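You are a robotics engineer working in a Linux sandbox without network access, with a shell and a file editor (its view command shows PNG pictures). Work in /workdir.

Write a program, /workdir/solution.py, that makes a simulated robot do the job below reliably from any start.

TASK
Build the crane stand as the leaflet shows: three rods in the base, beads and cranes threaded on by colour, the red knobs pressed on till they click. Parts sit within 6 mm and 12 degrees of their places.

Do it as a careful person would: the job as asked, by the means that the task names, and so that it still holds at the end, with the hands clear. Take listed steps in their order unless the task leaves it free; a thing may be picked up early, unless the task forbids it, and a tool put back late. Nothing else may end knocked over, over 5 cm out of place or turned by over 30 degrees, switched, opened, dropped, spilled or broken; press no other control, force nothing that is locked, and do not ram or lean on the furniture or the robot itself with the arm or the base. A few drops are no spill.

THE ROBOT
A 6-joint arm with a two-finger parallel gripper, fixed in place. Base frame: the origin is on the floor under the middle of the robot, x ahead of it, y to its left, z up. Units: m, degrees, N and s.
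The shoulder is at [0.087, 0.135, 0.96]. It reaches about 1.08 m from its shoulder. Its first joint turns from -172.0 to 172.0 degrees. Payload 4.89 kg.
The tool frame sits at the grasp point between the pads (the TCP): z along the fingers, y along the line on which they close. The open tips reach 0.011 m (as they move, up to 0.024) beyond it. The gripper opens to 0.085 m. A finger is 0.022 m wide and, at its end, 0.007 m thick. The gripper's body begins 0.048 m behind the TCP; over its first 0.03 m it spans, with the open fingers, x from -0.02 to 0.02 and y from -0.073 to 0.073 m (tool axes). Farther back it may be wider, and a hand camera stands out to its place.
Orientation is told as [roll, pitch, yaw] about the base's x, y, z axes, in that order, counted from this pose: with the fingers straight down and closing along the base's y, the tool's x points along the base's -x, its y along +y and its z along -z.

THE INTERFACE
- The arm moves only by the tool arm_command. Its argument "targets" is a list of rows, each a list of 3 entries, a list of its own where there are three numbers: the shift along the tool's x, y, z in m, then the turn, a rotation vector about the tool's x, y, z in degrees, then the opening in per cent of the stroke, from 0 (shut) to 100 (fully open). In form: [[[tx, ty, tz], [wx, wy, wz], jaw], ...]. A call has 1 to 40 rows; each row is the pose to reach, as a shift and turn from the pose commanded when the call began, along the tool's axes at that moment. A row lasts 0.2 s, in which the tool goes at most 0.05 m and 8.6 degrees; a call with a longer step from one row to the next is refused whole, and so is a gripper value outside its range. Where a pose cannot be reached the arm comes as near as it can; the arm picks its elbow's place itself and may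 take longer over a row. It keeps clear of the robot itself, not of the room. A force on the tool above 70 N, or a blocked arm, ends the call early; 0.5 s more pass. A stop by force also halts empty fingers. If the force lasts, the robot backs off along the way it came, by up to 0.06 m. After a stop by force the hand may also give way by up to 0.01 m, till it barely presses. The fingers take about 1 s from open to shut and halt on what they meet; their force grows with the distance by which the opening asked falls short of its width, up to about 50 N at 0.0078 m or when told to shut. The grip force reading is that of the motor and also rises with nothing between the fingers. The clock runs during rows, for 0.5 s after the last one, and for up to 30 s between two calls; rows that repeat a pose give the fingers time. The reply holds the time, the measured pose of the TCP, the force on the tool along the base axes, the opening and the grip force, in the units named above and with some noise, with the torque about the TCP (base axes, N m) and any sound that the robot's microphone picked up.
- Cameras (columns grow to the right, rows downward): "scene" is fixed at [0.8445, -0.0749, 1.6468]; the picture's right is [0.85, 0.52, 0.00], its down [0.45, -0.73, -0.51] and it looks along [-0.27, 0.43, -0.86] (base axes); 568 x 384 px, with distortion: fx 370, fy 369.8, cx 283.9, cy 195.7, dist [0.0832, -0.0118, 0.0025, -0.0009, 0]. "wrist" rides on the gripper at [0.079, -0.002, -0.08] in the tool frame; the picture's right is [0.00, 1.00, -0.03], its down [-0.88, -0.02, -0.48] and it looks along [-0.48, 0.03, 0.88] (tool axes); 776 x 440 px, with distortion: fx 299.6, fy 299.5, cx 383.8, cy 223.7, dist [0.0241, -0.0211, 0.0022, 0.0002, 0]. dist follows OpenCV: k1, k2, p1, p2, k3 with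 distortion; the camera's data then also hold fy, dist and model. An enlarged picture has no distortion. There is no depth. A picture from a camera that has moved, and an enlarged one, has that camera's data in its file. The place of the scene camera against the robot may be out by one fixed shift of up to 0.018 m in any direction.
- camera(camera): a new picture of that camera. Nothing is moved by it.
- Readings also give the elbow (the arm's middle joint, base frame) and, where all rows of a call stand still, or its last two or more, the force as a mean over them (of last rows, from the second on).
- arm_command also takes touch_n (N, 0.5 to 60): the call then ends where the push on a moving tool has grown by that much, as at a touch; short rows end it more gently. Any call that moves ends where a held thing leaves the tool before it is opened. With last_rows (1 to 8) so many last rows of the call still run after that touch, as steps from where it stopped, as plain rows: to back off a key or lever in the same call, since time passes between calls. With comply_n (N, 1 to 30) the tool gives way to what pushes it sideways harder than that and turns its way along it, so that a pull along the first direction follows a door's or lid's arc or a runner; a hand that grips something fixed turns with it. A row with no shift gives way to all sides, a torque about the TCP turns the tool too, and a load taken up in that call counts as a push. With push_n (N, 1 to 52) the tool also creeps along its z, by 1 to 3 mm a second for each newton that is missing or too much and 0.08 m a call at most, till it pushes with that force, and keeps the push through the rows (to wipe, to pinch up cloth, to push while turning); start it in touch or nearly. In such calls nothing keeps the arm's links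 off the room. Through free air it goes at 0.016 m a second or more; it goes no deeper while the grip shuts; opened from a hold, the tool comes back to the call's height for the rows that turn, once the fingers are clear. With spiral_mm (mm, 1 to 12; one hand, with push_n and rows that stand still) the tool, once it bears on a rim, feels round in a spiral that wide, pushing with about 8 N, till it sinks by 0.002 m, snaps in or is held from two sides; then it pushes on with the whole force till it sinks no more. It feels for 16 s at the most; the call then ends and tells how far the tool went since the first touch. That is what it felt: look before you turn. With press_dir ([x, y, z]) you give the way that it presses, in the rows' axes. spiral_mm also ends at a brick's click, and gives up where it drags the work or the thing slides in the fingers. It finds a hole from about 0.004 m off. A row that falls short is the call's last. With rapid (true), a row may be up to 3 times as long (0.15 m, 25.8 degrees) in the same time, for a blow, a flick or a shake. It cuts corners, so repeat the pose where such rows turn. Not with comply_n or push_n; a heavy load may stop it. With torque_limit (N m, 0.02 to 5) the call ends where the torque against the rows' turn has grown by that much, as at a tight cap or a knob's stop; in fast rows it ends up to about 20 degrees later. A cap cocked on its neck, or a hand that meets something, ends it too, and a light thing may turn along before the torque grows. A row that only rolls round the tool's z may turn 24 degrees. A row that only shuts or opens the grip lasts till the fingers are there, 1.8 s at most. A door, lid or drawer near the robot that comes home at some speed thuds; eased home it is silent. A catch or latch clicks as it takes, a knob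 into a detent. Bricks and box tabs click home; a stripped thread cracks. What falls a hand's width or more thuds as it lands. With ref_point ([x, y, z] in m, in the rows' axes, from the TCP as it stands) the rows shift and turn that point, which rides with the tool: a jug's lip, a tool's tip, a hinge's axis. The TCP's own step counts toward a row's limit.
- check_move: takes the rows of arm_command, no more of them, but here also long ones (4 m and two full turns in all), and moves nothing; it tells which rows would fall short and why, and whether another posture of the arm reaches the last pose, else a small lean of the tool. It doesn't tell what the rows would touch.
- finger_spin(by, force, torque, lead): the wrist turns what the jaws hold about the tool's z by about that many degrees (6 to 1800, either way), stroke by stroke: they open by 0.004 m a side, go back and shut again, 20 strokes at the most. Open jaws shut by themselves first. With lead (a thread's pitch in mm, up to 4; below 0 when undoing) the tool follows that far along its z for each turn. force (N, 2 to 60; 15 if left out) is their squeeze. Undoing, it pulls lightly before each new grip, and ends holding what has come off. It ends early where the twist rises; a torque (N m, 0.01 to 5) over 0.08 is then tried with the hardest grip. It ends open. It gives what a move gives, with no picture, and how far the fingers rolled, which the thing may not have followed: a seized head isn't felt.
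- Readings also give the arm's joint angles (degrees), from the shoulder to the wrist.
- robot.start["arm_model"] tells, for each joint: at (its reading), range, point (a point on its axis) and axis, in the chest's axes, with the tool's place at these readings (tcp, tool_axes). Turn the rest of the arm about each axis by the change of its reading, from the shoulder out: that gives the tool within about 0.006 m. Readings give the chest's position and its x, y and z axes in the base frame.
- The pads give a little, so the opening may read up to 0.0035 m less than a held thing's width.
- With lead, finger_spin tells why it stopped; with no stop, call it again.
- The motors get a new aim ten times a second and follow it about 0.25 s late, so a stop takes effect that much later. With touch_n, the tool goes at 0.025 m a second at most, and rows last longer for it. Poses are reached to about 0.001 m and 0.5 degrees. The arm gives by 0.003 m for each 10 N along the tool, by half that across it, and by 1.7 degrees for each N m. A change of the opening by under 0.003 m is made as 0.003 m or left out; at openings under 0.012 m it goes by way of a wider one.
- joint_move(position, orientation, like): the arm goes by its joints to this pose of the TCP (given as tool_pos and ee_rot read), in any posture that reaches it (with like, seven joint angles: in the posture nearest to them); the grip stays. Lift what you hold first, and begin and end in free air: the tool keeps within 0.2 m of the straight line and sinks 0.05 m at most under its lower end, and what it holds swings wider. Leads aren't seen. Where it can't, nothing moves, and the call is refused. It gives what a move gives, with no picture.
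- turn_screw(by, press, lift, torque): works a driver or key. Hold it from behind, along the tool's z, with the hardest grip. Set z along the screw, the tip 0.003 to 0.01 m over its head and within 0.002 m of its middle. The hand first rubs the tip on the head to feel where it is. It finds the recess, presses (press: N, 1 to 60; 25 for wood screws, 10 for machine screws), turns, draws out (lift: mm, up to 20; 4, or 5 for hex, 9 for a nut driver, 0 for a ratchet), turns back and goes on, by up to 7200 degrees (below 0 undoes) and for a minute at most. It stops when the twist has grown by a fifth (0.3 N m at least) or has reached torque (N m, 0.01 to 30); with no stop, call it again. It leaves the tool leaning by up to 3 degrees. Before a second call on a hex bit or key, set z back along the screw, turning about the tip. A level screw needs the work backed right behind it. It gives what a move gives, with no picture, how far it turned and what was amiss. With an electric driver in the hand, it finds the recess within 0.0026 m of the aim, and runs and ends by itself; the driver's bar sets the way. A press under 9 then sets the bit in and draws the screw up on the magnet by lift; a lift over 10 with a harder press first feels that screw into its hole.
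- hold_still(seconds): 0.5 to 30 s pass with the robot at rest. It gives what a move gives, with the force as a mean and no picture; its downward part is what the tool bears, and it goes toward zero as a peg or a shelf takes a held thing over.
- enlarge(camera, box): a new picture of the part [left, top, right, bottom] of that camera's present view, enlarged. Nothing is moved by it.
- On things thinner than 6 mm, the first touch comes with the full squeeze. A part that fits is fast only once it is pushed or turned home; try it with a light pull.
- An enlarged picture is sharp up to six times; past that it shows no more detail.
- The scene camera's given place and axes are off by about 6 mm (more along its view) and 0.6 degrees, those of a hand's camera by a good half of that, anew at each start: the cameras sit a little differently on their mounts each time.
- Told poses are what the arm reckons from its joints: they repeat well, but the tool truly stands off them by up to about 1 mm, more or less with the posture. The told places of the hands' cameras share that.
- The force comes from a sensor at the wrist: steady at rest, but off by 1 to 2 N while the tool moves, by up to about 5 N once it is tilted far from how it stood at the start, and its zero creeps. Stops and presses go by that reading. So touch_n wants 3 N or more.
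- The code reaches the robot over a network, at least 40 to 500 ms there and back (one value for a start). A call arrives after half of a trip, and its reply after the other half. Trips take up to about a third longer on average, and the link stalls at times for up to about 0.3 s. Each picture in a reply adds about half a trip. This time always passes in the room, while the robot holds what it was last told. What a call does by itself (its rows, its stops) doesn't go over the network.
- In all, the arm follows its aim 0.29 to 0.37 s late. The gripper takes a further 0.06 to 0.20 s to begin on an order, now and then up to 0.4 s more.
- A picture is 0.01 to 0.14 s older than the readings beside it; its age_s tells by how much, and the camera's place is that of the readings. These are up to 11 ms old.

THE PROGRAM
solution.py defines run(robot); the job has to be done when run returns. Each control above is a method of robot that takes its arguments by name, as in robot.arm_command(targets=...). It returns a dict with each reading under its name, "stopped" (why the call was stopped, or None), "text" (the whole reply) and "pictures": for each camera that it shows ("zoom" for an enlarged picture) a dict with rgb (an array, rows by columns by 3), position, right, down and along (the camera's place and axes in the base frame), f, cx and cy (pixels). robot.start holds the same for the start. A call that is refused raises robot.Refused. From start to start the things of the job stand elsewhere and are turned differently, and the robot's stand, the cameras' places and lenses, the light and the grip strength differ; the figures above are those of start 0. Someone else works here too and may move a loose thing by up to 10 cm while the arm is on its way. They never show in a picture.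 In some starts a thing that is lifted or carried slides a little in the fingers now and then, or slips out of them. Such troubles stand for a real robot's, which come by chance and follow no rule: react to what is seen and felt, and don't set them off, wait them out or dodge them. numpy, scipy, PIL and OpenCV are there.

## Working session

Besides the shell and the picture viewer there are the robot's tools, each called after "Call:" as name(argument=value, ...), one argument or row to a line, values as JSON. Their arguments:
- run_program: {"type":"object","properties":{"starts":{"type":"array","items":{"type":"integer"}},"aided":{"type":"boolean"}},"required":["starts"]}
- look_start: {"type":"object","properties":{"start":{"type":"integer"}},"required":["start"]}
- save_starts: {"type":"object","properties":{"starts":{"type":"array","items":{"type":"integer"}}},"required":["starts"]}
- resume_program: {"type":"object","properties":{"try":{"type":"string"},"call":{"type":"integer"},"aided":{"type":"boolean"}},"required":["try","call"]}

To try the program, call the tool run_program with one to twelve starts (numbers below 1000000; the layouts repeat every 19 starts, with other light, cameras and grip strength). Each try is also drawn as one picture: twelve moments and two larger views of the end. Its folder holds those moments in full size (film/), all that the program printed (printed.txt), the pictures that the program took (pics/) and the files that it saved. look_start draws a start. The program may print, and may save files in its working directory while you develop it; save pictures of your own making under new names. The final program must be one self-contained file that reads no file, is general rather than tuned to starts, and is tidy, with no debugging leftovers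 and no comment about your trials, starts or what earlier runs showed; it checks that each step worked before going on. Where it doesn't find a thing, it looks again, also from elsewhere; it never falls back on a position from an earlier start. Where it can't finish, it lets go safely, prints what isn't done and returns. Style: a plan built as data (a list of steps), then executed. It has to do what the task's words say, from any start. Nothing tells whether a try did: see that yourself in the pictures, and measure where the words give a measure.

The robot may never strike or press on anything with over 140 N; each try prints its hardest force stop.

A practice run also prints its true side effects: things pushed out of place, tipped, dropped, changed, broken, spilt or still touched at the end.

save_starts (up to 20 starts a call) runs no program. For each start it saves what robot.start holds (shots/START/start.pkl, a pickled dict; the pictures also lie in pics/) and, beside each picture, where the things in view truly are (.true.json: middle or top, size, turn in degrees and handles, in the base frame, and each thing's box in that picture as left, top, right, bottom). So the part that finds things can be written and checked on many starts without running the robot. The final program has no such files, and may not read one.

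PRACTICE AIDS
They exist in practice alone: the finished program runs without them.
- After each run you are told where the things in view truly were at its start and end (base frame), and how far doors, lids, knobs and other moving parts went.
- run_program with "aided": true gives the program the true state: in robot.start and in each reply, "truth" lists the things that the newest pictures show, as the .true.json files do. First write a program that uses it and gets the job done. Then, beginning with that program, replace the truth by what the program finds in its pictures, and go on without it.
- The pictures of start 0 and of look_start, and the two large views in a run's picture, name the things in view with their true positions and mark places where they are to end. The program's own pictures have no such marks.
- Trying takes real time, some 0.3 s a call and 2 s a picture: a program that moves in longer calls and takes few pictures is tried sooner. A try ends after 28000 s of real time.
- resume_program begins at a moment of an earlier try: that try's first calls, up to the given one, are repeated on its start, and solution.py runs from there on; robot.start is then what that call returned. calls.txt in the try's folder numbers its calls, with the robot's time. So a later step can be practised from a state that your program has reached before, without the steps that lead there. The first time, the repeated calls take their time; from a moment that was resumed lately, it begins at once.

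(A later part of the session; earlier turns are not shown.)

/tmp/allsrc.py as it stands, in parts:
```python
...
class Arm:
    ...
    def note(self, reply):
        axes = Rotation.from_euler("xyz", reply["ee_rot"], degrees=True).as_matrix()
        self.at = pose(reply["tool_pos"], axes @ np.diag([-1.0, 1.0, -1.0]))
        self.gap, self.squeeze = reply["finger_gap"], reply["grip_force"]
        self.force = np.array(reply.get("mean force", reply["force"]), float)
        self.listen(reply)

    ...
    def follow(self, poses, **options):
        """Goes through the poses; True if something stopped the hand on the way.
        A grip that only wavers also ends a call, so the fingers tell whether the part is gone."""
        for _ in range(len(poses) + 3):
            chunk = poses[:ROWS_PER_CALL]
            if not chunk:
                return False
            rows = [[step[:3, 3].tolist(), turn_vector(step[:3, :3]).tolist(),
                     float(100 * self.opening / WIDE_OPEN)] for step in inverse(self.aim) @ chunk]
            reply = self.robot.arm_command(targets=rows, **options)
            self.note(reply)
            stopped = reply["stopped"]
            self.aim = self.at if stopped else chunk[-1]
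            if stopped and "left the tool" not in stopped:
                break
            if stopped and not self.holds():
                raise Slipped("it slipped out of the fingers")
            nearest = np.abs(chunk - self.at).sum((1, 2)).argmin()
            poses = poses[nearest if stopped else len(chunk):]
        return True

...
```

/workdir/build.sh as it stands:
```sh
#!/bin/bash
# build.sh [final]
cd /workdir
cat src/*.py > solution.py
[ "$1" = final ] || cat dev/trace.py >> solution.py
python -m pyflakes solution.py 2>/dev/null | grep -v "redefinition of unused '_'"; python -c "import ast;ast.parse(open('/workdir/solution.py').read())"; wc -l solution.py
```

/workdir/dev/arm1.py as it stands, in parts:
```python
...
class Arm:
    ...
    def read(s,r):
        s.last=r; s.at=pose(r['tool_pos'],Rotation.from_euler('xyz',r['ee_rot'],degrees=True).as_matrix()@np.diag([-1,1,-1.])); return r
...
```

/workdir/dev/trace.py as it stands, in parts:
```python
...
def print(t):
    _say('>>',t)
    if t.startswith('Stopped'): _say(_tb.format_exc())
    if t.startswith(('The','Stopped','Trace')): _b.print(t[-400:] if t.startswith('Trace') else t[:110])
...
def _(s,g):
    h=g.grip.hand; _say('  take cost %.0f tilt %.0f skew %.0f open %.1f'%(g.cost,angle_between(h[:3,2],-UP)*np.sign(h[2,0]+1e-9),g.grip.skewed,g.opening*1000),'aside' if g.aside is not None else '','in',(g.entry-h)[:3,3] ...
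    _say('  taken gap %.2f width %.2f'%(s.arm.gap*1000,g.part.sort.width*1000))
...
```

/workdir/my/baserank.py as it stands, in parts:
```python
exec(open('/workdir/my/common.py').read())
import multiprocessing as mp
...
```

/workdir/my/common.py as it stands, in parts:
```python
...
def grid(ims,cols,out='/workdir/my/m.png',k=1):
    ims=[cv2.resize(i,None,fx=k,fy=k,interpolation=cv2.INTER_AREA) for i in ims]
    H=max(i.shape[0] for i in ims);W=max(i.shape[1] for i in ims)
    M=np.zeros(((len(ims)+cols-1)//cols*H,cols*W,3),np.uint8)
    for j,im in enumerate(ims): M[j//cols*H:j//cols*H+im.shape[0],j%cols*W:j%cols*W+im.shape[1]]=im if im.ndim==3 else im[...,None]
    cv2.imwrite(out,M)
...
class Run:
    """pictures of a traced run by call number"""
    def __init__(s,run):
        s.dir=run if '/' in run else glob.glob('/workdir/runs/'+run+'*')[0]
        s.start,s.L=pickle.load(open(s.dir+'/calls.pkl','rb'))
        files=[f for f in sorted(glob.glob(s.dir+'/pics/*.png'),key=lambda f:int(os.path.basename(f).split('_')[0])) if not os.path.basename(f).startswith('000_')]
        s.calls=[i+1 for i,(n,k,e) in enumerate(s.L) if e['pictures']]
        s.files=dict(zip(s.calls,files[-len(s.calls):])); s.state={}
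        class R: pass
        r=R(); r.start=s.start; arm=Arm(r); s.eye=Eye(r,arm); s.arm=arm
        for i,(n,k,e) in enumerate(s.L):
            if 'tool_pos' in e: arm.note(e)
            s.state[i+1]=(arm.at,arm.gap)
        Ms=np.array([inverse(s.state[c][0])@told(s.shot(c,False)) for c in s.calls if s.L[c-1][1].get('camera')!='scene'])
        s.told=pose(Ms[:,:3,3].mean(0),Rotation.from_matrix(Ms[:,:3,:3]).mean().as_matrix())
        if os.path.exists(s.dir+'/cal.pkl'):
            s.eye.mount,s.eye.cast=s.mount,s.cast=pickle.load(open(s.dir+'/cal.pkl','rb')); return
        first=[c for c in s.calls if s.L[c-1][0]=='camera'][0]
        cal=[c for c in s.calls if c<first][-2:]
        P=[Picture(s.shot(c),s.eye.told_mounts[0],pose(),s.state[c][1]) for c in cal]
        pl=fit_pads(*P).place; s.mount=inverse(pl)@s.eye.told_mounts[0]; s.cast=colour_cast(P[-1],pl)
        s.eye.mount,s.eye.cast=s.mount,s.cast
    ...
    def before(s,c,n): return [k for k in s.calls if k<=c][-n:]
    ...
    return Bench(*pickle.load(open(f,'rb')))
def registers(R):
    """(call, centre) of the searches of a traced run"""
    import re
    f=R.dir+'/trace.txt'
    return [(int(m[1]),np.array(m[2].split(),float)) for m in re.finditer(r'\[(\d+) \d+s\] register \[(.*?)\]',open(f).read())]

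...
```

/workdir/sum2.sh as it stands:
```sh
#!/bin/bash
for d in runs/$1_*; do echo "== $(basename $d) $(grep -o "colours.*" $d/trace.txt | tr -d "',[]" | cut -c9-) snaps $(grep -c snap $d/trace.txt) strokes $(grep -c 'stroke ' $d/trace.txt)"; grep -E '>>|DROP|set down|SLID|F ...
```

Call:
run_program(
  starts=[2105,2098,2106,2107,2108,2109,2110,2111,2112,2113,2114,2115],
)

```text
start 2105: the program ran to its end; ended at 1008 s after 479 calls; force stops 0; side effects: none; picture: runs/055_start2105/film.png
truly, at the start (base frame, m): slate crane base middle [0.63, 0.366, 0.747], turned -140.0 degrees; brass rod middle [0.818, 0.328, 0.812], turned 122.0 degrees; white paper bead middle [0.702, 0.235, 0.754], turned -88.0 degrees; small red crane middle [0.415, 0.722, 0.765], turned 46.0 degrees; white paper bead middle [0.788, 0.297, 0.754], turned -56.0 degrees; small blue crane middle [0.346, 0.652, 0.765], turned 46.0 degrees; brass rod middle [0.871, 0.261, 0.812], turned -7.0 degrees; white paper bead middle [0.756, 0.175, 0.754], turned 0.0 degrees; small yellow crane middle [0.428, 0.572, 0.765], turned 46.0 degrees; white paper bead middle [0.701, 0.134, 0.754], turned 18.0 degrees; small purple crane middle [0.528, 0.768, 0.757], turned 36.0 degrees; brass rod middle [0.929, 0.217, 0.812], turned 68.0 degrees; white paper bead middle [0.774, 0.247, 0.754], turned 74.0 degrees; small orange crane middle [0.36, 0.503, 0.765], turned 46.0 degrees; white paper bead middle [0.871, 0.237, 0.754], turned -86.0 degrees; small green crane middle [0.278, 0.583, 0.765], turned 46.0 degrees
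truly, at the end (base frame, m): slate crane base middle [0.63, 0.366, 0.747], turned -140.0 degrees; white paper bead middle [0.716, 0.439, 0.828], turned -76.0 degrees; small red crane middle [0.716, 0.439, 0.809], turned -140.0 degrees; white paper bead middle [0.63, 0.366, 0.773], turned -61.0 degrees; small blue crane middle [0.716, 0.439, 0.864], turned -142.0 degrees; small yellow crane middle [0.631, 0.366, 0.809], turned -140.0 degrees; white paper bead middle [0.716, 0.439, 0.773], turned 63.0 degrees; small purple crane middle [0.631, 0.367, 0.864], turned -140.0 degrees; white paper bead middle [0.545, 0.293, 0.828], turned 31.0 degrees; small orange crane middle [0.544, 0.293, 0.809], turned -140.0 degrees; white paper bead middle [0.631, 0.367, 0.828], turned -88.0 degrees; small green crane middle [0.545, 0.293, 0.864], turned -139.0 degrees; red end knob middle [0.717, 0.439, 0.885], turned -132.0 degrees; red end knob middle [0.544, 0.293, 0.883], turned 89.0 degrees; red end knob middle [0.631, 0.366, 0.885], turned 22.0 degrees; crane board middle [0.387, 0.612, 0.743], turned -44.0 degrees
The crane stand is built.

start 2098: the program ran to its end; ended at 1013 s after 475 calls; force stops 0; side effects: none; picture: runs/055_start2098/film.png
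truly, at the start (base frame, m): slate crane base middle [0.583, 0.466, 0.757], turned -39.0 degrees; brass rod middle [0.823, 0.335, 0.821], turned -83.0 degrees; white paper bead middle [0.746, 0.243, 0.764], turned -69.0 degrees; small red crane middle [0.391, 0.788, 0.774], turned 49.0 degrees; white paper bead middle [0.714, 0.209, 0.764], turned -103.0 degrees; small green crane middle [0.181, 0.67, 0.767], turned 120.0 degrees; brass rod middle [0.852, 0.302, 0.821], turned -34.0 degrees; white paper bead middle [0.82, 0.165, 0.764], turned -75.0 degrees; small yellow crane middle [0.414, 0.642, 0.774], turned 49.0 degrees; white paper bead middle [0.785, 0.299, 0.764], turned -171.0 degrees; small blue crane middle [0.329, 0.715, 0.774], turned 49.0 degrees; brass rod middle [0.905, 0.292, 0.821], turned -27.0 degrees; white paper bead middle [0.871, 0.158, 0.764], turned 27.0 degrees; small orange crane middle [0.352, 0.569, 0.774], turned 49.0 degrees; white paper bead middle [0.851, 0.228, 0.764], turned 48.0 degrees; small purple crane middle [0.477, 0.715, 0.774], turned 49.0 degrees
truly, at the end (base frame, m): slate crane base middle [0.583, 0.466, 0.757], turned -39.0 degrees; white paper bead middle [0.496, 0.537, 0.837], turned -82.0 degrees; small red crane middle [0.497, 0.536, 0.818], turned -38.0 degrees; white paper bead middle [0.496, 0.536, 0.782], turned -71.0 degrees; small green crane middle [0.497, 0.536, 0.872], turned -39.0 degrees; white paper bead middle [0.669, 0.396, 0.837], turned -58.0 degrees; small yellow crane middle [0.583, 0.467, 0.818], turned -39.0 degrees; white paper bead middle [0.669, 0.396, 0.782], turned -174.0 degrees; small blue crane middle [0.583, 0.467, 0.872], turned -39.0 degrees; brass rod middle [0.669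, 0.397, 0.821], turned -11.0 degrees; white paper bead middle [0.583, 0.467, 0.782], turned 25.0 degrees; small orange crane middle [0.669, 0.397, 0.818], turned -39.0 degrees; white paper bead middle [0.583, 0.467, 0.837], turned 149.0 degrees; small purple crane middle [0.669, 0.396, 0.872], turned -40.0 degrees; red end knob middle [0.669, 0.397, 0.892], turned -145.0 degrees; red end knob middle [0.497, 0.536, 0.891], turned 6.0 degrees
The crane stand is built.

start 2106: the program ran to its end; ended at 924 s after 484 calls; force stops 0; side effects: none; picture: runs/055_start2106/film.png
truly, at the start (base frame, m): slate crane base middle [0.596, 0.529, 0.748], turned 49.0 degrees; brass rod middle [0.896, 0.333, 0.811], turned 0.0 degrees; white paper bead middle [0.727, 0.208, 0.755], turned 152.0 degrees; small red crane middle [0.562, 0.838, 0.758], turned 124.0 degrees; white paper bead middle [0.815, 0.359, 0.747], turned 95.0 degrees; small green crane middle [0.254, 0.701, 0.758], turned 146.0 degrees; brass rod middle [0.924, 0.323, 0.811], turned 54.0 degrees; white paper bead middle [0.773, 0.177, 0.755], turned -88.0 degrees; small yellow crane middle [0.473, 0.635, 0.765], turned 51.0 degrees; white paper bead middle [0.9, 0.249, 0.755], turned -155.0 degrees; small orange crane middle [0.413, 0.561, 0.765], turned 51.0 degrees; brass rod middle [0.984, 0.255, 0.811], turned -159.0 degrees; white paper bead middle [0.843, 0.128, 0.755], turned -88.0 degrees; small purple crane middle [0.532, 0.709, 0.765], turned 51.0 degrees; white paper bead middle [0.9, 0.147, 0.755], turned -22.0 degrees; small blue crane middle [0.324, 0.761, 0.76], turned -78.0 degrees
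truly, at the end (base frame, m): slate crane base middle [0.596, 0.529, 0.748], turned 49.0 degrees; white paper bead middle [0.596, 0.53, 0.828], turned 145.0 degrees; small red crane middle [0.523, 0.446, 0.808], turned 45.0 degrees; white paper bead middle [0.669, 0.613, 0.773], turned 107.0 degrees; small green crane middle [0.524, 0.446, 0.862], turned 48.0 degrees; white paper bead middle [0.524, 0.446, 0.828], turned -58.0 degrees; small yellow crane middle [0.596, 0.529, 0.808], turned 49.0 degrees; white paper bead middle [0.668, 0.612, 0.828], turned -93.0 degrees; small orange crane middle [0.596, 0.529, 0.862], turned 49.0 degrees; white paper bead middle [0.524, 0.447, 0.773], turned -60.0 degrees; small purple crane middle [0.668, 0.612, 0.808], turned 48.0 degrees; white paper bead middle [0.595, 0.53, 0.773], turned 5.0 degrees; small blue crane middle [0.668, 0.612, 0.862], turned 50.0 degrees; red end knob middle [0.596, 0.529, 0.881], turned -52.0 degrees; red end knob middle [0.524, 0.446, 0.882], turned 57.0 degrees; red end knob middle [0.668, 0.612, 0.881], turned 84.0 degrees
The crane stand is built.

start 2107: the program ran to its end; ended at 960 s after 475 calls; force stops 0; side effects: none; picture: runs/055_start2107/film.png
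truly, at the start (base frame, m): slate crane base middle [0.553, 0.465, 0.748], turned -20.0 degrees; brass rod middle [0.77, 0.326, 0.815], turned -83.0 degrees; white paper bead middle [0.765, 0.117, 0.755], turned -55.0 degrees; small red crane middle [0.35, 0.787, 0.766], turned 40.0 degrees; white paper bead middle [0.735, 0.342, 0.755], turned -130.0 degrees; small green crane middle [0.196, 0.656, 0.766], turned 40.0 degrees; brass rod middle [0.827, 0.327, 0.815], turned 100.0 degrees; white paper bead middle [0.705, 0.206, 0.755], turned -79.0 degrees; small yellow crane middle [0.35, 0.631, 0.766], turned 40.0 degrees; white paper bead middle [0.657, 0.211, 0.755], turned -59.0 degrees; small orange crane middle [0.273, 0.565, 0.766], turned 40.0 degrees; brass rod middle [0.865, 0.279, 0.815], turned -14.0 degrees; white paper bead middle [0.613, 0.142, 0.755], turned -135.0 degrees; small purple crane middle [0.427, 0.696, 0.766], turned 40.0 degrees; white paper bead middle [0.844, 0.189, 0.755], turned -111.0 degrees; small blue crane middle [0.273, 0.722, 0.766], turned 40.0 degrees
truly, at the end (base frame, m): slate crane base middle [0.553, 0.465, 0.748], turned -20.0 degrees; white paper bead middle [0.554, 0.465, 0.832], turned 17.0 degrees; small red crane middle [0.443, 0.506, 0.812], turned -21.0 degrees; white paper bead middle [0.444, 0.506, 0.774], turned -113.0 degrees; small green crane middle [0.443, 0.507, 0.869], turned -20.0 degrees; white paper bead middle [0.443, 0.507, 0.832], turned -5.0 degrees; small yellow crane middle [0.553, 0.465, 0.812], turned -20.0 degrees; white paper bead middle [0.663, 0.424, 0.774], turned -59.0 degrees; small orange crane middle [0.553, 0.466, 0.869], turned -20.0 degrees; white paper bead middle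 [0.663, 0.424, 0.832], turned -122.0 degrees; small purple crane middle [0.663, 0.425, 0.812], turned -21.0 degrees; white paper bead middle [0.554, 0.465, 0.774], turned -93.0 degrees; small blue crane middle [0.663, 0.425, 0.869], turned -21.0 degrees; red end knob middle [0.663, 0.424, 0.889], turned -148.0 degrees; red end knob middle [0.553, 0.465, 0.889], turned 159.0 degrees; red end knob middle [0.443, 0.507, 0.89], turned 61.0 degrees
The crane stand is built.

start 2108: the program ran to its end; ended at 919 s after 478 calls; force stops 0; side effects: none; picture: runs/055_start2108/film.png
truly, at the start (base frame, m): slate crane base middle [0.691, 0.451, 0.754], turned -88.0 degrees; brass rod middle [0.921, 0.334, 0.818], turned -56.0 degrees; white paper bead middle [0.753, 0.24, 0.753], turned 99.0 degrees; small red crane middle [0.513, 0.79, 0.772], turned 49.0 degrees; white paper bead middle [0.839, 0.321, 0.753], turned 157.0 degrees; small blue crane middle [0.449, 0.718, 0.772], turned 49.0 degrees; brass rod middle [0.955, 0.306, 0.818], turned 47.0 degrees; white paper bead middle [0.856, 0.194, 0.761], turned 94.0 degrees; small yellow crane middle [0.535, 0.644, 0.772], turned 49.0 degrees; white paper bead middle [0.844, 0.226, 0.761], turned 46.0 degrees; small orange crane middle [0.471, 0.571, 0.772], turned 49.0 degrees; brass rod middle [1.006, 0.219, 0.818], turned 173.0 degrees; white paper bead middle [0.75, 0.164, 0.761], turned -38.0 degrees; small green crane middle [0.318, 0.693, 0.766], turned 165.0 degrees; white paper bead middle [0.807, 0.136, 0.761], turned 87.0 degrees; small purple crane middle [0.598, 0.716, 0.772], turned 49.0 degrees
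truly, at the end (base frame, m): slate crane base middle [0.691, 0.451, 0.754], turned -88.0 degrees; white paper bead middle [0.695, 0.34, 0.78], turned 97.0 degrees; small red crane middle [0.687, 0.562, 0.815], turned -88.0 degrees; white paper bead middle [0.687, 0.562, 0.78], turned 173.0 degrees; small blue crane middle [0.688, 0.562, 0.87], turned -87.0 degrees; white paper bead middle [0.692, 0.451, 0.834], turned 63.0 degrees; small yellow crane middle [0.692, 0.451, 0.815], turned -88.0 degrees; white paper bead middle [0.687, 0.563, 0.834], turned 106.0 degrees; small orange crane middle [0.692, 0.451, 0.87], turned -87.0 degrees; white paper bead middle [0.691, 0.45, 0.78], turned -5.0 degrees; small green crane middle [0.695, 0.34, 0.815], turned -90.0 degrees; white paper bead middle [0.696, 0.34, 0.834], turned 86.0 degrees; small purple crane middle [0.696, 0.34, 0.87], turned -87.0 degrees; red end knob middle [0.688, 0.562, 0.89], turned 169.0 degrees; red end knob middle [0.695, 0.34, 0.889], turned 55.0 degrees; red end knob middle [0.691, 0.451, 0.889], turned -18.0 degrees
The crane stand is built.

start 2109: the program ran to its end; ended at 905 s after 469 calls; force stops 0; side effects: none; picture: runs/055_start2109/film.png
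truly, at the start (base frame, m): slate crane base middle [0.603, 0.394, 0.754], turned -49.0 degrees; brass rod middle [0.834, 0.298, 0.822], turned -14.0 degrees; white paper bead middle [0.732, 0.181, 0.761], turned -123.0 degrees; small red crane middle [0.49, 0.753, 0.764], turned -126.0 degrees; white paper bead middle [0.725, 0.106, 0.761], turned 120.0 degrees; small purple crane middle [0.431, 0.646, 0.772], turned 47.0 degrees; brass rod middle [0.88, 0.265, 0.822], turned 66.0 degrees; white paper bead middle [0.799, 0.14, 0.761], turned -20.0 degrees; small yellow crane middle [0.362, 0.571, 0.772], turned 47.0 degrees; white paper bead middle [0.785, 0.221, 0.761], turned 8.0 degrees; small orange crane middle [0.292, 0.496, 0.772], turned 47.0 degrees; brass rod middle [0.93, 0.249, 0.822], turned 76.0 degrees; white paper bead middle [0.815, 0.105, 0.761], turned -147.0 degrees; small blue crane middle [0.274, 0.652, 0.772], turned 47.0 degrees; white paper bead middle [0.898, 0.152, 0.761], turned -79.0 degrees; small green crane middle [0.204, 0.577, 0.772], turned 47.0 degrees
truly, at the end (base frame, m): slate crane base middle [0.603, 0.394, 0.754], turned -49.0 degrees; white paper bead middle [0.681, 0.305, 0.839], turned -152.0 degrees; small red crane middle [0.525, 0.483, 0.818], turned -49.0 degrees; white paper bead middle [0.603, 0.394, 0.781], turned 147.0 degrees; small purple crane middle [0.526, 0.483, 0.876], turned -49.0 degrees; white paper bead middle [0.681, 0.305, 0.781], turned 28.0 degrees; small yellow crane middle [0.603, 0.394, 0.818], turned -49.0 degrees; white paper bead middle [0.603, 0.394, 0.839], turned -3.0 degrees; small orange crane middle [0.603, 0.394, 0.876], turned -48.0 degrees; brass rod middle [0.681, 0.306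, 0.822], turned 77.0 degrees; white paper bead middle [0.526, 0.483, 0.839], turned -119.0 degrees; small blue crane middle [0.681, 0.306, 0.818], turned -50.0 degrees; white paper bead middle [0.526, 0.482, 0.781], turned -45.0 degrees; small green crane middle [0.681, 0.305, 0.876], turned -49.0 degrees; red end knob middle [0.525, 0.483, 0.896], turned -116.0 degrees; red end knob middle [0.681, 0.306, 0.897], turned 175.0 degrees
The crane stand is built.

start 2110: the program ran to its end; ended at 1169 s after 553 calls; force stops 0; side effects: none; picture: runs/055_start2110/film.png
truly, at the start (base frame, m): slate crane base middle [0.569, 0.378, 0.748], turned 129.0 degrees; brass rod middle [0.796, 0.257, 0.814], turned -78.0 degrees; white paper bead middle [0.693, 0.158, 0.754], turned -28.0 degrees; small red crane middle [0.411, 0.729, 0.766], turned 39.0 degrees; white paper bead middle [0.732, 0.095, 0.754], turned 114.0 degrees; small blue crane middle [0.333, 0.667, 0.766], turned 39.0 degrees; brass rod middle [0.811, 0.234, 0.814], turned 96.0 degrees; white paper bead middle [0.746, -0.002, 0.754], turned -127.0 degrees; small yellow crane middle [0.407, 0.575, 0.766], turned 39.0 degrees; white paper bead middle [0.764, 0.188, 0.754], turned 160.0 degrees; small orange crane middle [0.329, 0.512, 0.766], turned 39.0 degrees; brass rod middle [0.875, 0.177, 0.814], turned -148.0 degrees; white paper bead middle [0.626, 0.066, 0.754], turned 83.0 degrees; small green crane middle [0.255, 0.604, 0.766], turned 39.0 degrees; white paper bead middle [0.795, 0.081, 0.754], turned 90.0 degrees; small purple crane middle [0.485, 0.637, 0.766], turned 39.0 degrees
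truly, at the end (base frame, m): slate crane base middle [0.569, 0.378, 0.748], turned 129.0 degrees; white paper bead middle [0.641, 0.287, 0.831], turned -27.0 degrees; small red crane middle [0.497, 0.468, 0.811], turned -51.0 degrees; white paper bead middle [0.569, 0.378, 0.831], turned 114.0 degrees; small blue crane middle [0.496, 0.468, 0.868], turned -51.0 degrees; white paper bead middle [0.497, 0.468, 0.774], turned -84.0 degrees; small yellow crane middle [0.569, 0.377, 0.811], turned -51.0 degrees; white paper bead middle [0.57, 0.378, 0.774], turned 177.0 degrees; small orange crane middle [0.569, 0.378, 0.868], turned -51.0 degrees; white paper bead middle [0.641, 0.287, 0.774], turned 80.0 degrees; small green crane middle [0.641, 0.287, 0.811], turned -51.0 degrees; white paper bead middle [0.497, 0.469, 0.831], turned 85.0 degrees; small purple crane middle [0.642, 0.288, 0.868], turned -51.0 degrees; red end knob middle [0.497, 0.468, 0.887], turned 146.0 degrees; red end knob middle [0.641, 0.287, 0.887], turned -124.0 degrees; red end knob middle [0.569, 0.377, 0.887], turned -102.0 degrees
The crane stand is built.

start 2111: the program ran to its end; ended at 1019 s after 465 calls; force stops 0; side effects: none; picture: runs/055_start2111/film.png
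truly, at the start (base frame, m): slate crane base middle [0.595, 0.423, 0.762], turned 63.0 degrees; brass rod middle [0.848, 0.279, 0.825], turned -81.0 degrees; white paper bead middle [0.698, 0.135, 0.768], turned 47.0 degrees; small red crane middle [0.42, 0.721, 0.779], turned 44.0 degrees; white paper bead middle [0.779, 0.302, 0.761], turned -150.0 degrees; small purple crane middle [0.497, 0.64, 0.779], turned 44.0 degrees; brass rod middle [0.877, 0.215, 0.825], turned -51.0 degrees; white paper bead middle [0.763, 0.088, 0.768], turned -158.0 degrees; small yellow crane middle [0.428, 0.574, 0.779], turned 44.0 degrees; white paper bead middle [0.824, 0.144, 0.768], turned -85.0 degrees; small orange crane middle [0.359, 0.509, 0.779], turned 44.0 degrees; brass rod middle [0.947, 0.18, 0.825], turned 164.0 degrees; white paper bead middle [0.778, 0.065, 0.768], turned 6.0 degrees; small blue crane middle [0.351, 0.655, 0.779], turned 44.0 degrees; white paper bead middle [0.711, 0.096, 0.768], turned 19.0 degrees; small green crane middle [0.186, 0.622, 0.772], turned 104.0 degrees
truly, at the end (base frame, m): slate crane base middle [0.595, 0.423, 0.762], turned 63.0 degrees; white paper bead middle [0.596, 0.423, 0.841], turned 77.0 degrees; small red crane middle [0.646, 0.521, 0.822], turned -118.0 degrees; white paper bead middle [0.645, 0.521, 0.787], turned -132.0 degrees; small purple crane middle [0.646, 0.521, 0.876], turned -117.0 degrees; white paper bead middle [0.545, 0.324, 0.787], turned -108.0 degrees; small yellow crane middle [0.596, 0.422, 0.822], turned -115.0 degrees; white paper bead middle [0.596, 0.422, 0.787], turned -82.0 degrees; small orange crane middle [0.596, 0.423, 0.876], turned -117.0 degrees; white paper bead middle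 [0.646, 0.521, 0.841], turned 52.0 degrees; small blue crane middle [0.545, 0.325, 0.822], turned -117.0 degrees; white paper bead middle [0.545, 0.325, 0.841], turned 22.0 degrees; small green crane middle [0.545, 0.325, 0.876], turned -118.0 degrees; red end knob middle [0.595, 0.423, 0.895], turned -18.0 degrees; red end knob middle [0.646, 0.521, 0.895], turned 104.0 degrees; red end knob middle [0.545, 0.325, 0.895], turned -109.0 degrees
The crane stand is built.

start 2112: the program ran to its end; ended at 1040 s after 476 calls; force stops 0; side effects: none; picture: runs/055_start2112/film.png
truly, at the start (base frame, m): slate crane base middle [0.595, 0.5, 0.748], turned -41.0 degrees; brass rod middle [0.852, 0.355, 0.813], turned 28.0 degrees; white paper bead middle [0.732, 0.285, 0.755], turned -152.0 degrees; small red crane middle [0.395, 0.801, 0.766], turned 35.0 degrees; white paper bead middle [0.76, 0.35, 0.747], turned -159.0 degrees; small blue crane middle [0.315, 0.745, 0.766], turned 35.0 degrees; brass rod middle [0.887, 0.307, 0.813], turned -81.0 degrees; white paper bead middle [0.807, 0.251, 0.755], turned 11.0 degrees; small yellow crane middle [0.382, 0.651, 0.766], turned 35.0 degrees; white paper bead middle [0.722, 0.222, 0.755], turned 116.0 degrees; small purple crane middle [0.461, 0.707, 0.766], turned 35.0 degrees; brass rod middle [0.961, 0.288, 0.813], turned 165.0 degrees; white paper bead middle [0.89, 0.154, 0.755], turned -33.0 degrees; small orange crane middle [0.261, 0.634, 0.766], turned 121.0 degrees; white paper bead middle [0.841, 0.237, 0.755], turned -22.0 degrees; small green crane middle [0.2, 0.677, 0.766], turned -61.0 degrees
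truly, at the end (base frame, m): slate crane base middle [0.595, 0.5, 0.748], turned -41.0 degrees; white paper bead middle [0.681, 0.426, 0.774], turned -140.0 degrees; small red crane middle [0.51, 0.573, 0.81], turned -40.0 degrees; white paper bead middle [0.596, 0.5, 0.774], turned -138.0 degrees; small blue crane middle [0.51, 0.574, 0.865], turned -40.0 degrees; white paper bead middle [0.51, 0.573, 0.829], turned 40.0 degrees; small yellow crane middle [0.596, 0.499, 0.81], turned -40.0 degrees; white paper bead middle [0.595, 0.499, 0.829], turned 142.0 degrees; small purple crane middle [0.596, 0.499, 0.865], turned -42.0 degrees; white paper bead middle [0.509, 0.574, 0.774], turned 25.0 degrees; small orange crane middle [0.681, 0.426, 0.81], turned -42.0 degrees; white paper bead middle [0.682, 0.426, 0.829], turned -23.0 degrees; small green crane middle [0.682, 0.426, 0.865], turned -40.0 degrees; red end knob middle [0.681, 0.426, 0.885], turned 124.0 degrees; red end knob middle [0.595, 0.5, 0.885], turned 62.0 degrees; red end knob middle [0.51, 0.573, 0.885], turned -146.0 degrees
The crane stand is built.

start 2113: the program ran to its end; ended at 939 s after 487 calls; force stops 0; side effects: none; picture: runs/055_start2113/film.png
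truly, at the start (base frame, m): slate crane base middle [0.24, 0.646, 0.764], turned 54.0 degrees; brass rod middle [0.524, 0.763, 0.83], turned -84.0 degrees; white paper bead middle [0.461, 0.56, 0.77], turned 24.0 degrees; small red crane middle [-0.086, 0.769, 0.782], turned 85.0 degrees; white paper bead middle [0.488, 0.674, 0.77], turned -41.0 degrees; small purple crane middle [0.03, 0.758, 0.782], turned 85.0 degrees; brass rod middle [0.578, 0.743, 0.83], turned -144.0 degrees; white paper bead middle [0.571, 0.596, 0.77], turned -154.0 degrees; small yellow crane middle [0.021, 0.659, 0.782], turned 85.0 degrees; white paper bead middle [0.544, 0.602, 0.77], turned 81.0 degrees; small blue crane middle [-0.096, 0.67, 0.782], turned 85.0 degrees; brass rod middle [0.63, 0.706, 0.83], turned -90.0 degrees; white paper bead middle [0.519, 0.536, 0.77], turned -148.0 degrees; small green crane middle [-0.192, 0.529, 0.775], turned 122.0 degrees; white paper bead middle [0.646, 0.59, 0.77], turned -26.0 degrees; small orange crane middle [0.011, 0.56, 0.782], turned 85.0 degrees
truly, at the end (base frame, m): slate crane base middle [0.241, 0.646, 0.764], turned 54.0 degrees; white paper bead middle [0.173, 0.552, 0.79], turned 12.0 degrees; small red crane middle [0.173, 0.553, 0.827], turned 54.0 degrees; white paper bead middle [0.174, 0.553, 0.847], turned -10.0 degrees; small purple crane middle [0.174, 0.553, 0.883], turned 54.0 degrees; white paper bead middle [0.307, 0.74, 0.847], turned -174.0 degrees; small yellow crane middle [0.24, 0.646, 0.827], turned 52.0 degrees; white paper bead middle [0.308, 0.74, 0.79], turned 129.0 degrees; small blue crane middle [0.241, 0.647, 0.883], turned 54.0 degrees; white paper bead middle [0.24, 0.646, 0.79],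 turned -173.0 degrees; small green crane middle [0.307, 0.739, 0.827], turned 57.0 degrees; white paper bead middle [0.241, 0.647, 0.847], turned 4.0 degrees; small orange crane middle [0.308, 0.74, 0.883], turned 52.0 degrees; red end knob middle [0.174, 0.553, 0.903], turned 163.0 degrees; red end knob middle [0.308, 0.74, 0.903], turned 74.0 degrees; red end knob middle [0.241, 0.646, 0.903], turned -56.0 degrees
The crane stand is built.

start 2114: the program ran to its end; ended at 840 s after 463 calls; force stops 0; side effects: none; picture: runs/055_start2114/film.png
truly, at the start (base frame, m): slate crane base middle [0.541, 0.424, 0.745], turned -74.0 degrees; brass rod middle [0.769, 0.387, 0.811], turned -21.0 degrees; white paper bead middle [0.786, 0.315, 0.752], turned 82.0 degrees; small red crane middle [0.336, 0.779, 0.763], turned 45.0 degrees; white paper bead middle [0.718, 0.372, 0.752], turned -53.0 degrees; small green crane middle [0.134, 0.653, 0.763], turned 48.0 degrees; brass rod middle [0.818, 0.359, 0.811], turned 59.0 degrees; white paper bead middle [0.744, 0.222, 0.752], turned -66.0 degrees; small yellow crane middle [0.349, 0.625, 0.763], turned 45.0 degrees; white paper bead middle [0.792, 0.144, 0.752], turned -161.0 degrees; small orange crane middle [0.278, 0.554, 0.763], turned 45.0 degrees; brass rod middle [0.86, 0.357, 0.811], turned -95.0 degrees; white paper bead middle [0.695, 0.266, 0.752], turned -84.0 degrees; small purple crane middle [0.42, 0.696, 0.763], turned 45.0 degrees; white paper bead middle [0.89, 0.295, 0.752], turned -140.0 degrees; small blue crane middle [0.266, 0.708, 0.763], turned 45.0 degrees
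truly, at the end (base frame, m): slate crane base middle [0.541, 0.424, 0.745], turned -74.0 degrees; white paper bead middle [0.541, 0.425, 0.828], turned 53.0 degrees; small red crane middle [0.509, 0.536, 0.808], turned -74.0 degrees; white paper bead middle [0.509, 0.536, 0.828], turned -23.0 degrees; small green crane middle [0.509, 0.536, 0.865], turned -74.0 degrees; white paper bead middle [0.572, 0.313, 0.828], turned -127.0 degrees; small yellow crane middle [0.541, 0.425, 0.808], turned -77.0 degrees; white paper bead middle [0.509, 0.536, 0.771], turned -102.0 degrees; small orange crane middle [0.541, 0.425, 0.865], turned -74.0 degrees; white paper bead middle [0.54, 0.424, 0.771], turned -75.0 degrees; small purple crane middle [0.572, 0.313, 0.808], turned -74.0 degrees; white paper bead middle [0.573, 0.313, 0.771], turned -150.0 degrees; small blue crane middle [0.573, 0.313, 0.865], turned -74.0 degrees; red end knob middle [0.541, 0.424, 0.885], turned 108.0 degrees; red end knob middle [0.509, 0.536, 0.885], turned -70.0 degrees; red end knob middle [0.572, 0.313, 0.885], turned -11.0 degrees
The crane stand is built.

start 2115: the program ran to its end; ended at 1134 s after 471 calls; force stops 0; side effects: none; picture: runs/055_start2115/film.png
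truly, at the start (base frame, m): slate crane base middle [0.616, 0.486, 0.761], turned -23.0 degrees; brass rod middle [0.886, 0.489, 0.828], turned -7.0 degrees; white paper bead middle [0.856, 0.193, 0.768], turned -177.0 degrees; small red crane middle [0.527, 0.858, 0.771], turned 117.0 degrees; white paper bead middle [0.808, 0.409, 0.768], turned 87.0 degrees; small blue crane middle [0.329, 0.759, 0.779], turned 49.0 degrees; brass rod middle [0.925, 0.417, 0.828], turned 109.0 degrees; white paper bead middle [0.845, 0.315, 0.768], turned 27.0 degrees; small yellow crane middle [0.42, 0.681, 0.779], turned 49.0 degrees; white paper bead middle [0.865, 0.384, 0.768], turned 67.0 degrees; small orange crane middle [0.354, 0.604, 0.779], turned 49.0 degrees; brass rod middle [0.949, 0.413, 0.828], turned 84.0 degrees; white paper bead middle [0.939, 0.263, 0.768], turned 22.0 degrees; small purple crane middle [0.486, 0.758, 0.779], turned 49.0 degrees; white paper bead middle [0.813, 0.214, 0.768], turned -113.0 degrees; small green crane middle [0.205, 0.707, 0.779], turned -63.0 degrees
truly, at the end (base frame, m): slate crane base middle [0.616, 0.486, 0.761], turned -23.0 degrees; white paper bead middle [0.616, 0.487, 0.788], turned -136.0 degrees; small red crane middle [0.508, 0.533, 0.825], turned -23.0 degrees; white paper bead middle [0.616, 0.487, 0.845], turned 117.0 degrees; small blue crane middle [0.508, 0.533, 0.882], turned -24.0 degrees; white paper bead middle [0.509, 0.532, 0.788], turned 82.0 degrees; small yellow crane middle [0.616, 0.486, 0.825], turned -24.0 degrees; white paper bead middle [0.508, 0.532, 0.845], turned 158.0 degrees; small orange crane middle [0.616, 0.487, 0.882], turned -22.0 degrees; white paper bead middle [0.724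, 0.441, 0.845], turned 39.0 degrees; small purple crane middle [0.724, 0.441, 0.825], turned -24.0 degrees; white paper bead middle [0.724, 0.441, 0.788], turned -77.0 degrees; small green crane middle [0.724, 0.441, 0.882], turned -23.0 degrees; red end knob middle [0.616, 0.487, 0.902], turned -92.0 degrees; red end knob middle [0.724, 0.441, 0.902], turned -39.0 degrees; red end knob middle [0.508, 0.533, 0.902], turned -9.0 degrees
The crane stand is built.
```

```bash
cd /workdir && ./sum2.sh 055 | cut -c1-200; echo; grep -c "rose for gap" runs/055_*/trace.txt | tr '\n' ' '; rm -rf /tmp/src_v15; cp -r src /tmp/src_v15; ./build.sh final; grep -n -i "trace\|pickle\|imwrite\|open(\|truth\|_say" solution.py | head; awk 'length>108' solution.py | wc -l; sed -n 1,32p solution.py; tail -22 solution.py
```

```text
== 055_start2098 red yellow orange green blue purple snaps 3 strokes 0
[99 73s] >> put the bead (left): it is not where it was seen
== 055_start2105 red yellow orange blue purple green snaps 3 strokes 0
[126 73s] >> put the bead (middle): it slipped out of the fingers
[369 118s] load SLID green crane 0 [-1 -0 -5 ] [ 0 0 -22]
== 055_start2106 red yellow purple green orange blue snaps 3 strokes 0
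[258 95s] >> put the bead (middle): the fingers did not close on it alone
== 055_start2107 red yellow purple green orange blue snaps 3 strokes 0
[41 58s] load SLID rod 0 [-1 0 -0] [0 0 0. ]
[99 74s] >> put the bead (left): it is not where it was seen
== 055_start2108 red yellow green blue orange purple snaps 3 strokes 0
== 055_start2109 red yellow blue purple orange green snaps 3 strokes 0
== 055_start2110 red yellow green blue orange purple snaps 3 strokes 0
[127 80s] >> put the bead (middle): the fingers did not close on it alone
[167 96s] >> put the bead (right): the fingers did not close on it alone
[409 151s] load SLID knob 0 [ 0 -0. -2] [0. 0 0. ]
[443 170s] >> put the knob (middle): it slipped out of the fingers
[513 188s] >> put the knob (right): it is not seen in its place
== 055_start2111 red yellow blue purple orange green snaps 3 strokes 0
[81 59s] load SLID rod 0 [ 1 0 -18] [ 0 -0 -0. ]
[330 101s] load SLID orange crane 0 [-1 -0. -3] [ -0 0 -29]
== 055_start2112 red yellow orange blue purple green snaps 3 strokes 1
== 055_start2113 red yellow green purple blue orange snaps 3 strokes 2
== 055_start2114 red yellow purple green orange blue snaps 3 strokes 0
== 055_start2115 red yellow purple blue orange green snaps 3 strokes 0
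[315 116s] load SLID blue crane 0 [-1 0 -5] [ 0. 0 21]

runs/055_start2098/trace.txt:0 runs/055_start2105/trace.txt:0 runs/055_start2106/trace.txt:0 runs/055_start2107/trace.txt:0 runs/055_start2108/trace.txt:0 runs/055_start2109/trace.txt:0 runs/055_start2110/trace.txt:0 runs/055_start2111/trace.txt:0 runs/055_start2112/trace.txt:0 runs/055_start2113/trace.txt:0 runs/055_start2114/trace.txt:0 runs/055_start2115/trace.txt:0 2583 solution.py
0
"""Builds the crane stand that the leaflet shows.

The wrist camera finds the base and the parts and reads the cranes' colours off
the leaflet. The job is then written down as a list of steps, and each step is
carried out and checked before the next one begins.
"""
import itertools
from contextlib import suppress
from dataclasses import dataclass
from functools import cached_property, lru_cache

import cv2
import numpy as np
from scipy import ndimage
from scipy.optimize import linear_sum_assignment
from scipy.spatial import ConvexHull
from scipy.spatial.distance import cdist
from scipy.spatial.transform import Rotation

MM = 0.001
X_AXIS, Y_AXIS, UP = np.eye(3)


class Setback(Exception):
    """An attempt went wrong in a way that a new attempt may put right."""


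class Slipped(Setback):
    """The held part has left the fingers."""


class CannotFinish(Exception):
        raise Setback(f"the {step.part} are still askew")


def run(robot):
    arm = Arm(robot)
    eye = Eye(robot, arm)
    builder, to_do = None, ["everything"]
    try:
        bench, overview = survey(arm, eye, robot.start["pictures"]["scene"])
        builder = Builder(Pilot(arm, eye, bench))
        to_do = make_plan(builder.scout.read_colours())
        builder.scout.take_stock(overview)
        while to_do:
            builder.do(to_do[0])
            to_do.pop(0)
        print(", but ".join(["The crane stand is built"] + builder.doubts) + ".")
    except Exception as trouble:
        print(f"Stopped: {trouble}. Not done: {'; '.join(map(str, to_do))}.")
        with suppress(Setback, robot.Refused):
            if builder and builder.load:
                builder.set_down()
            arm.back_off()
```

```bash
cd /workdir && python - <<'E'
exec(open('/workdir/my/common.py').read())
import re
ims=[]
for run,c in (('055_start2106',258),('055_start2110',127),('055_start2110',167)):
    R=Run(run); L=open(R.dir+'/trace.txt').read().split('\n')
    N=lambda l:int(re.match(r'\[(\d+)',l)[1]) if l.startswith('[') else -1
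    t=max(N(l) for l in L if 'take cost' in l and N(l)<c)
    print('==',run,t)
    for l in L:
        if t<=N(l)<=c+12 and 'register' not in l: print(l[:150])
    for k in range(t+1,t+8):
        n,kw,e=R.L[k-1]
        if n=='arm_command': print('  ',k,np.round(np.array(e['tool_pos'])*1000,1),'asked %.1f'%(kw['targets'][-1][2]*.85),'gap',e['finger_gap'],'grip',e['grip_force'],e['force'])
    for k in R.before(t,1)+[x for x in R.calls if x>c][:2]:
        im=cv2.imread(R.files[k]); cv2.putText(im,run[-4:]+':'+str(k),(5,25),0,.9,(255,0,255),2); ims.append(im)
grid(ims,3,k=.55)
E
```

```text
== 055_start2106 246
[246 86s]   measure bead score 0.91/0.89 at [727.24 208.4  741.93] lean 0.0 yaw 0.0 moved [-0.06  0.04  1.32]
[246 86s]   take cost 0 tilt -0 skew 0 open 24.9  in [ 0.  0. 34.] q [  6.  43.  88. 131.  90.   6.]
[258 95s] >> put the bead (middle): the fingers did not close on it alone
[263 97s]   measure bead score 0.76/0.75 at [790.06 186.1  741.84] lean 0.0 yaw 0.0 moved [-0.32  0.21  0.61]
[263 97s]   take cost 0 tilt -0 skew 0 open 24.9  in [ 0.  0. 34.] q [  4.  49.  76. 125.  90. -11.]
[266 97s]   taken gap 14.80 width 14.86
[266 97s]   low way 22 [-119.21  311.82   20.  ] grip 18.2
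   247 [727.1 208.8 804.3] asked 24.9 gap 0.0261 grip 0.0 [0.7, -0.2, -0.9]
   248 [727.3 208.7 770.1] asked 24.9 gap 0.0261 grip 0.0 [1.0, 0.5, -0.8]
   249 [727.3 208.6 770.1] asked 11.7 gap 0.0119 grip 0.0 [0.9, 0.6, -1.0]
   250 [727.3 208.6 770.1] asked 24.9 gap 0.0249 grip 0.1 [1.1, 0.4, -1.1]
   251 [727.2 208.6 804.2] asked 24.9 gap 0.0249 grip 0.0 [1.1, 0.0, -0.8]
   252 [727.2 208.6 804.3] asked 85.0 gap 0.0853 grip 0.0 [1.0, -0.2, -0.6]
   253 [ 650.3  249.8 1031.2] asked 85.0 gap 0.0853 grip 0.1 [0.6, 0.5, -1.5]
== 055_start2110 114
[114 70s]   measure bead score 0.91/0.90 at [795.59  81.36 741.25] lean 0.0 yaw 0.0 moved [-0.55  0.33  2.13]
[114 71s]   take cost 0 tilt -0 skew 0 open 25.4  in [ 0.  0. 34.] q [ -4.  48.  79. 127.  90.  -4.]
[127 80s] >> put the bead (middle): the fingers did not close on it alone
[132 82s]   measure bead score 0.90/0.89 at [761.86 191.95 741.64] lean 0.0 yaw -0.0 moved [-0.37 -0.81  2.48]
[132 82s]   take cost 0 tilt -0 skew 0 open 25.4  in [ 0.  0. 34.] q [  5.  46.  82. 128.  90.   5.]
[135 82s]   taken gap 14.80 width 15.41
[135 83s]   low way 8 [-41.96  40.39  20.  ] grip 14.2
   115 [796.1  81.3 804.6] asked 25.4 gap 0.026 grip 0.1 [-0.6, 0.1, -0.8]
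   116 [796.3  81.  770.3] asked 25.4 gap 0.026 grip 0.0 [-0.4, -0.2, -0.3]
   117 [796.1  81.5 770.7] asked 12.1 gap 0.0185 grip 34.8 [-0.8, 0.7, 0.0]
   118 [796.2  81.5 770.7] asked 12.1 gap 0.0185 grip 34.7 [-0.7, 0.6, 0.2]
   119 [796.2  81.5 770.7] asked 25.4 gap 0.0252 grip 0.0 [-0.6, 0.5, 0.0]
   120 [795.5  81.5 805.2] asked 25.4 gap 0.0252 grip 0.0 [-0.7, 0.3, -1.1]
   121 [795.5  81.5 805. ] asked 85.0 gap 0.0848 grip 0.1 [-1.0, 0.1, -1.0]
== 055_start2110 154
[154 85s]   measure bead score 0.90/0.89 at [796.37  83.22 741.28] lean 0.0 yaw -0.0 moved [-0.17  0.04  1.84]
[154 85s]   take cost 0 tilt -0 skew 0 open 25.4  in [ 0.  0. 34.] q [ -4.  48.  79. 127.  90.  -4.]
[167 96s] >> put the bead (right): the fingers did not close on it alone
[172 98s]   measure bead score 0.94/0.94 at [625.97  69.46 741.77] lean 0.0 yaw 0.0 moved [0.48 1.26 2.69]
[172 98s]   take cost 0 tilt -0 skew 0 open 25.4  in [ 0.  0. 34.] q [ -7.  31. 112. 143.  90.  -7.]
[175 98s]   taken gap 15.60 width 15.41
[175 99s]   low way 12 [  8.61 126.14  20.  ] grip 20.0
   155 [796.2  83.4 804.1] asked 25.4 gap 0.026 grip 0.2 [-0.5, 0.8, -0.6]
   156 [796.6  83.2 769.7] asked 25.4 gap 0.026 grip 0.1 [-1.0, 1.1, 0.1]
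   157 [796.6  82.8 769.9] asked 12.1 gap 0.0185 grip 35.8 [-0.9, 0.8, 0.0]
   158 [796.6  82.8 769.9] asked 12.1 gap 0.0185 grip 35.6 [-0.7, 0.4, -0.3]
   159 [796.6  82.8 769.9] asked 25.4 gap 0.0252 grip 0.0 [-0.5, 0.7, 0.0]
   160 [796.7  83.4 804.3] asked 25.4 gap 0.0252 grip 0.1 [-0.9, 1.0, -0.9]
   161 [796.7  83.4 804.2] asked 85.0 gap 0.0848 grip 0.0 [-1.2, 1.3, -0.9]
```

View /workdir/my/m.png

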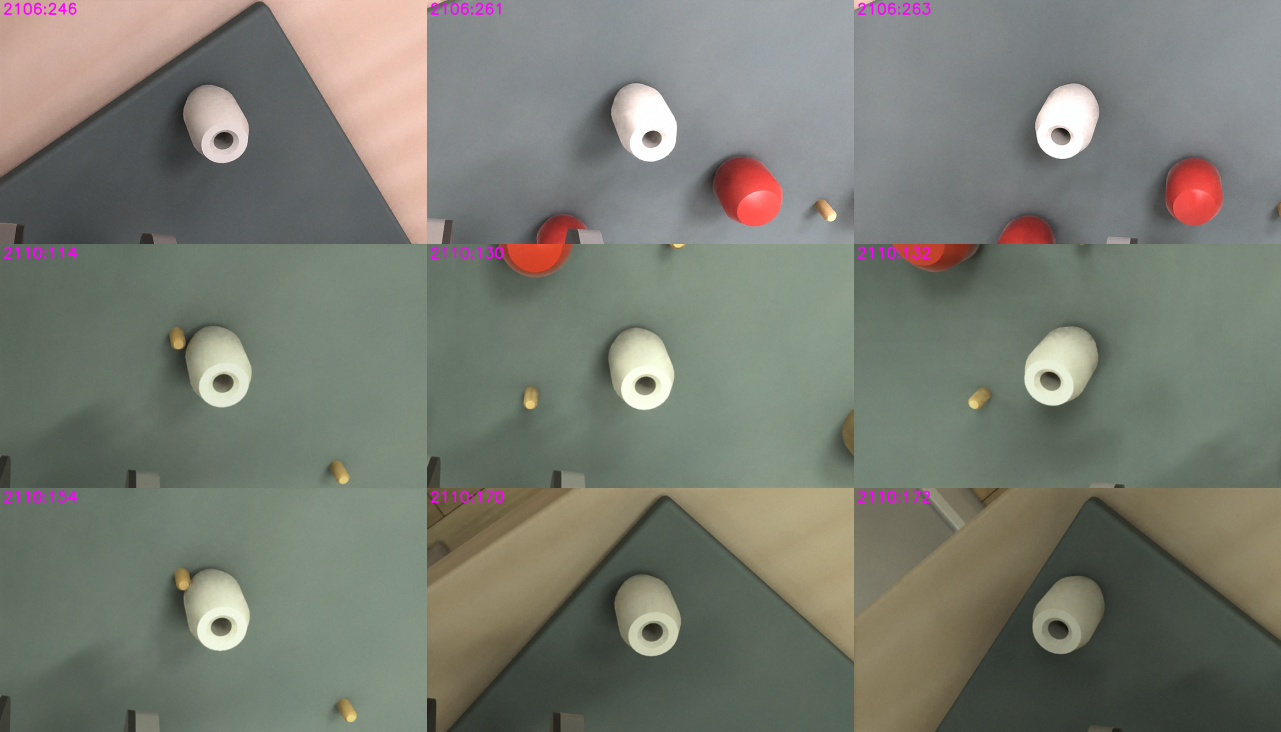

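```bash
cd /workdir && cat src/*.py | cmp - solution.py && cp solution.py /tmp/final_056.py && echo "solution.py is the clean build" && ls runs | tail -2
```

```text
solution.py is the clean build
055_start2114
055_start2115
```

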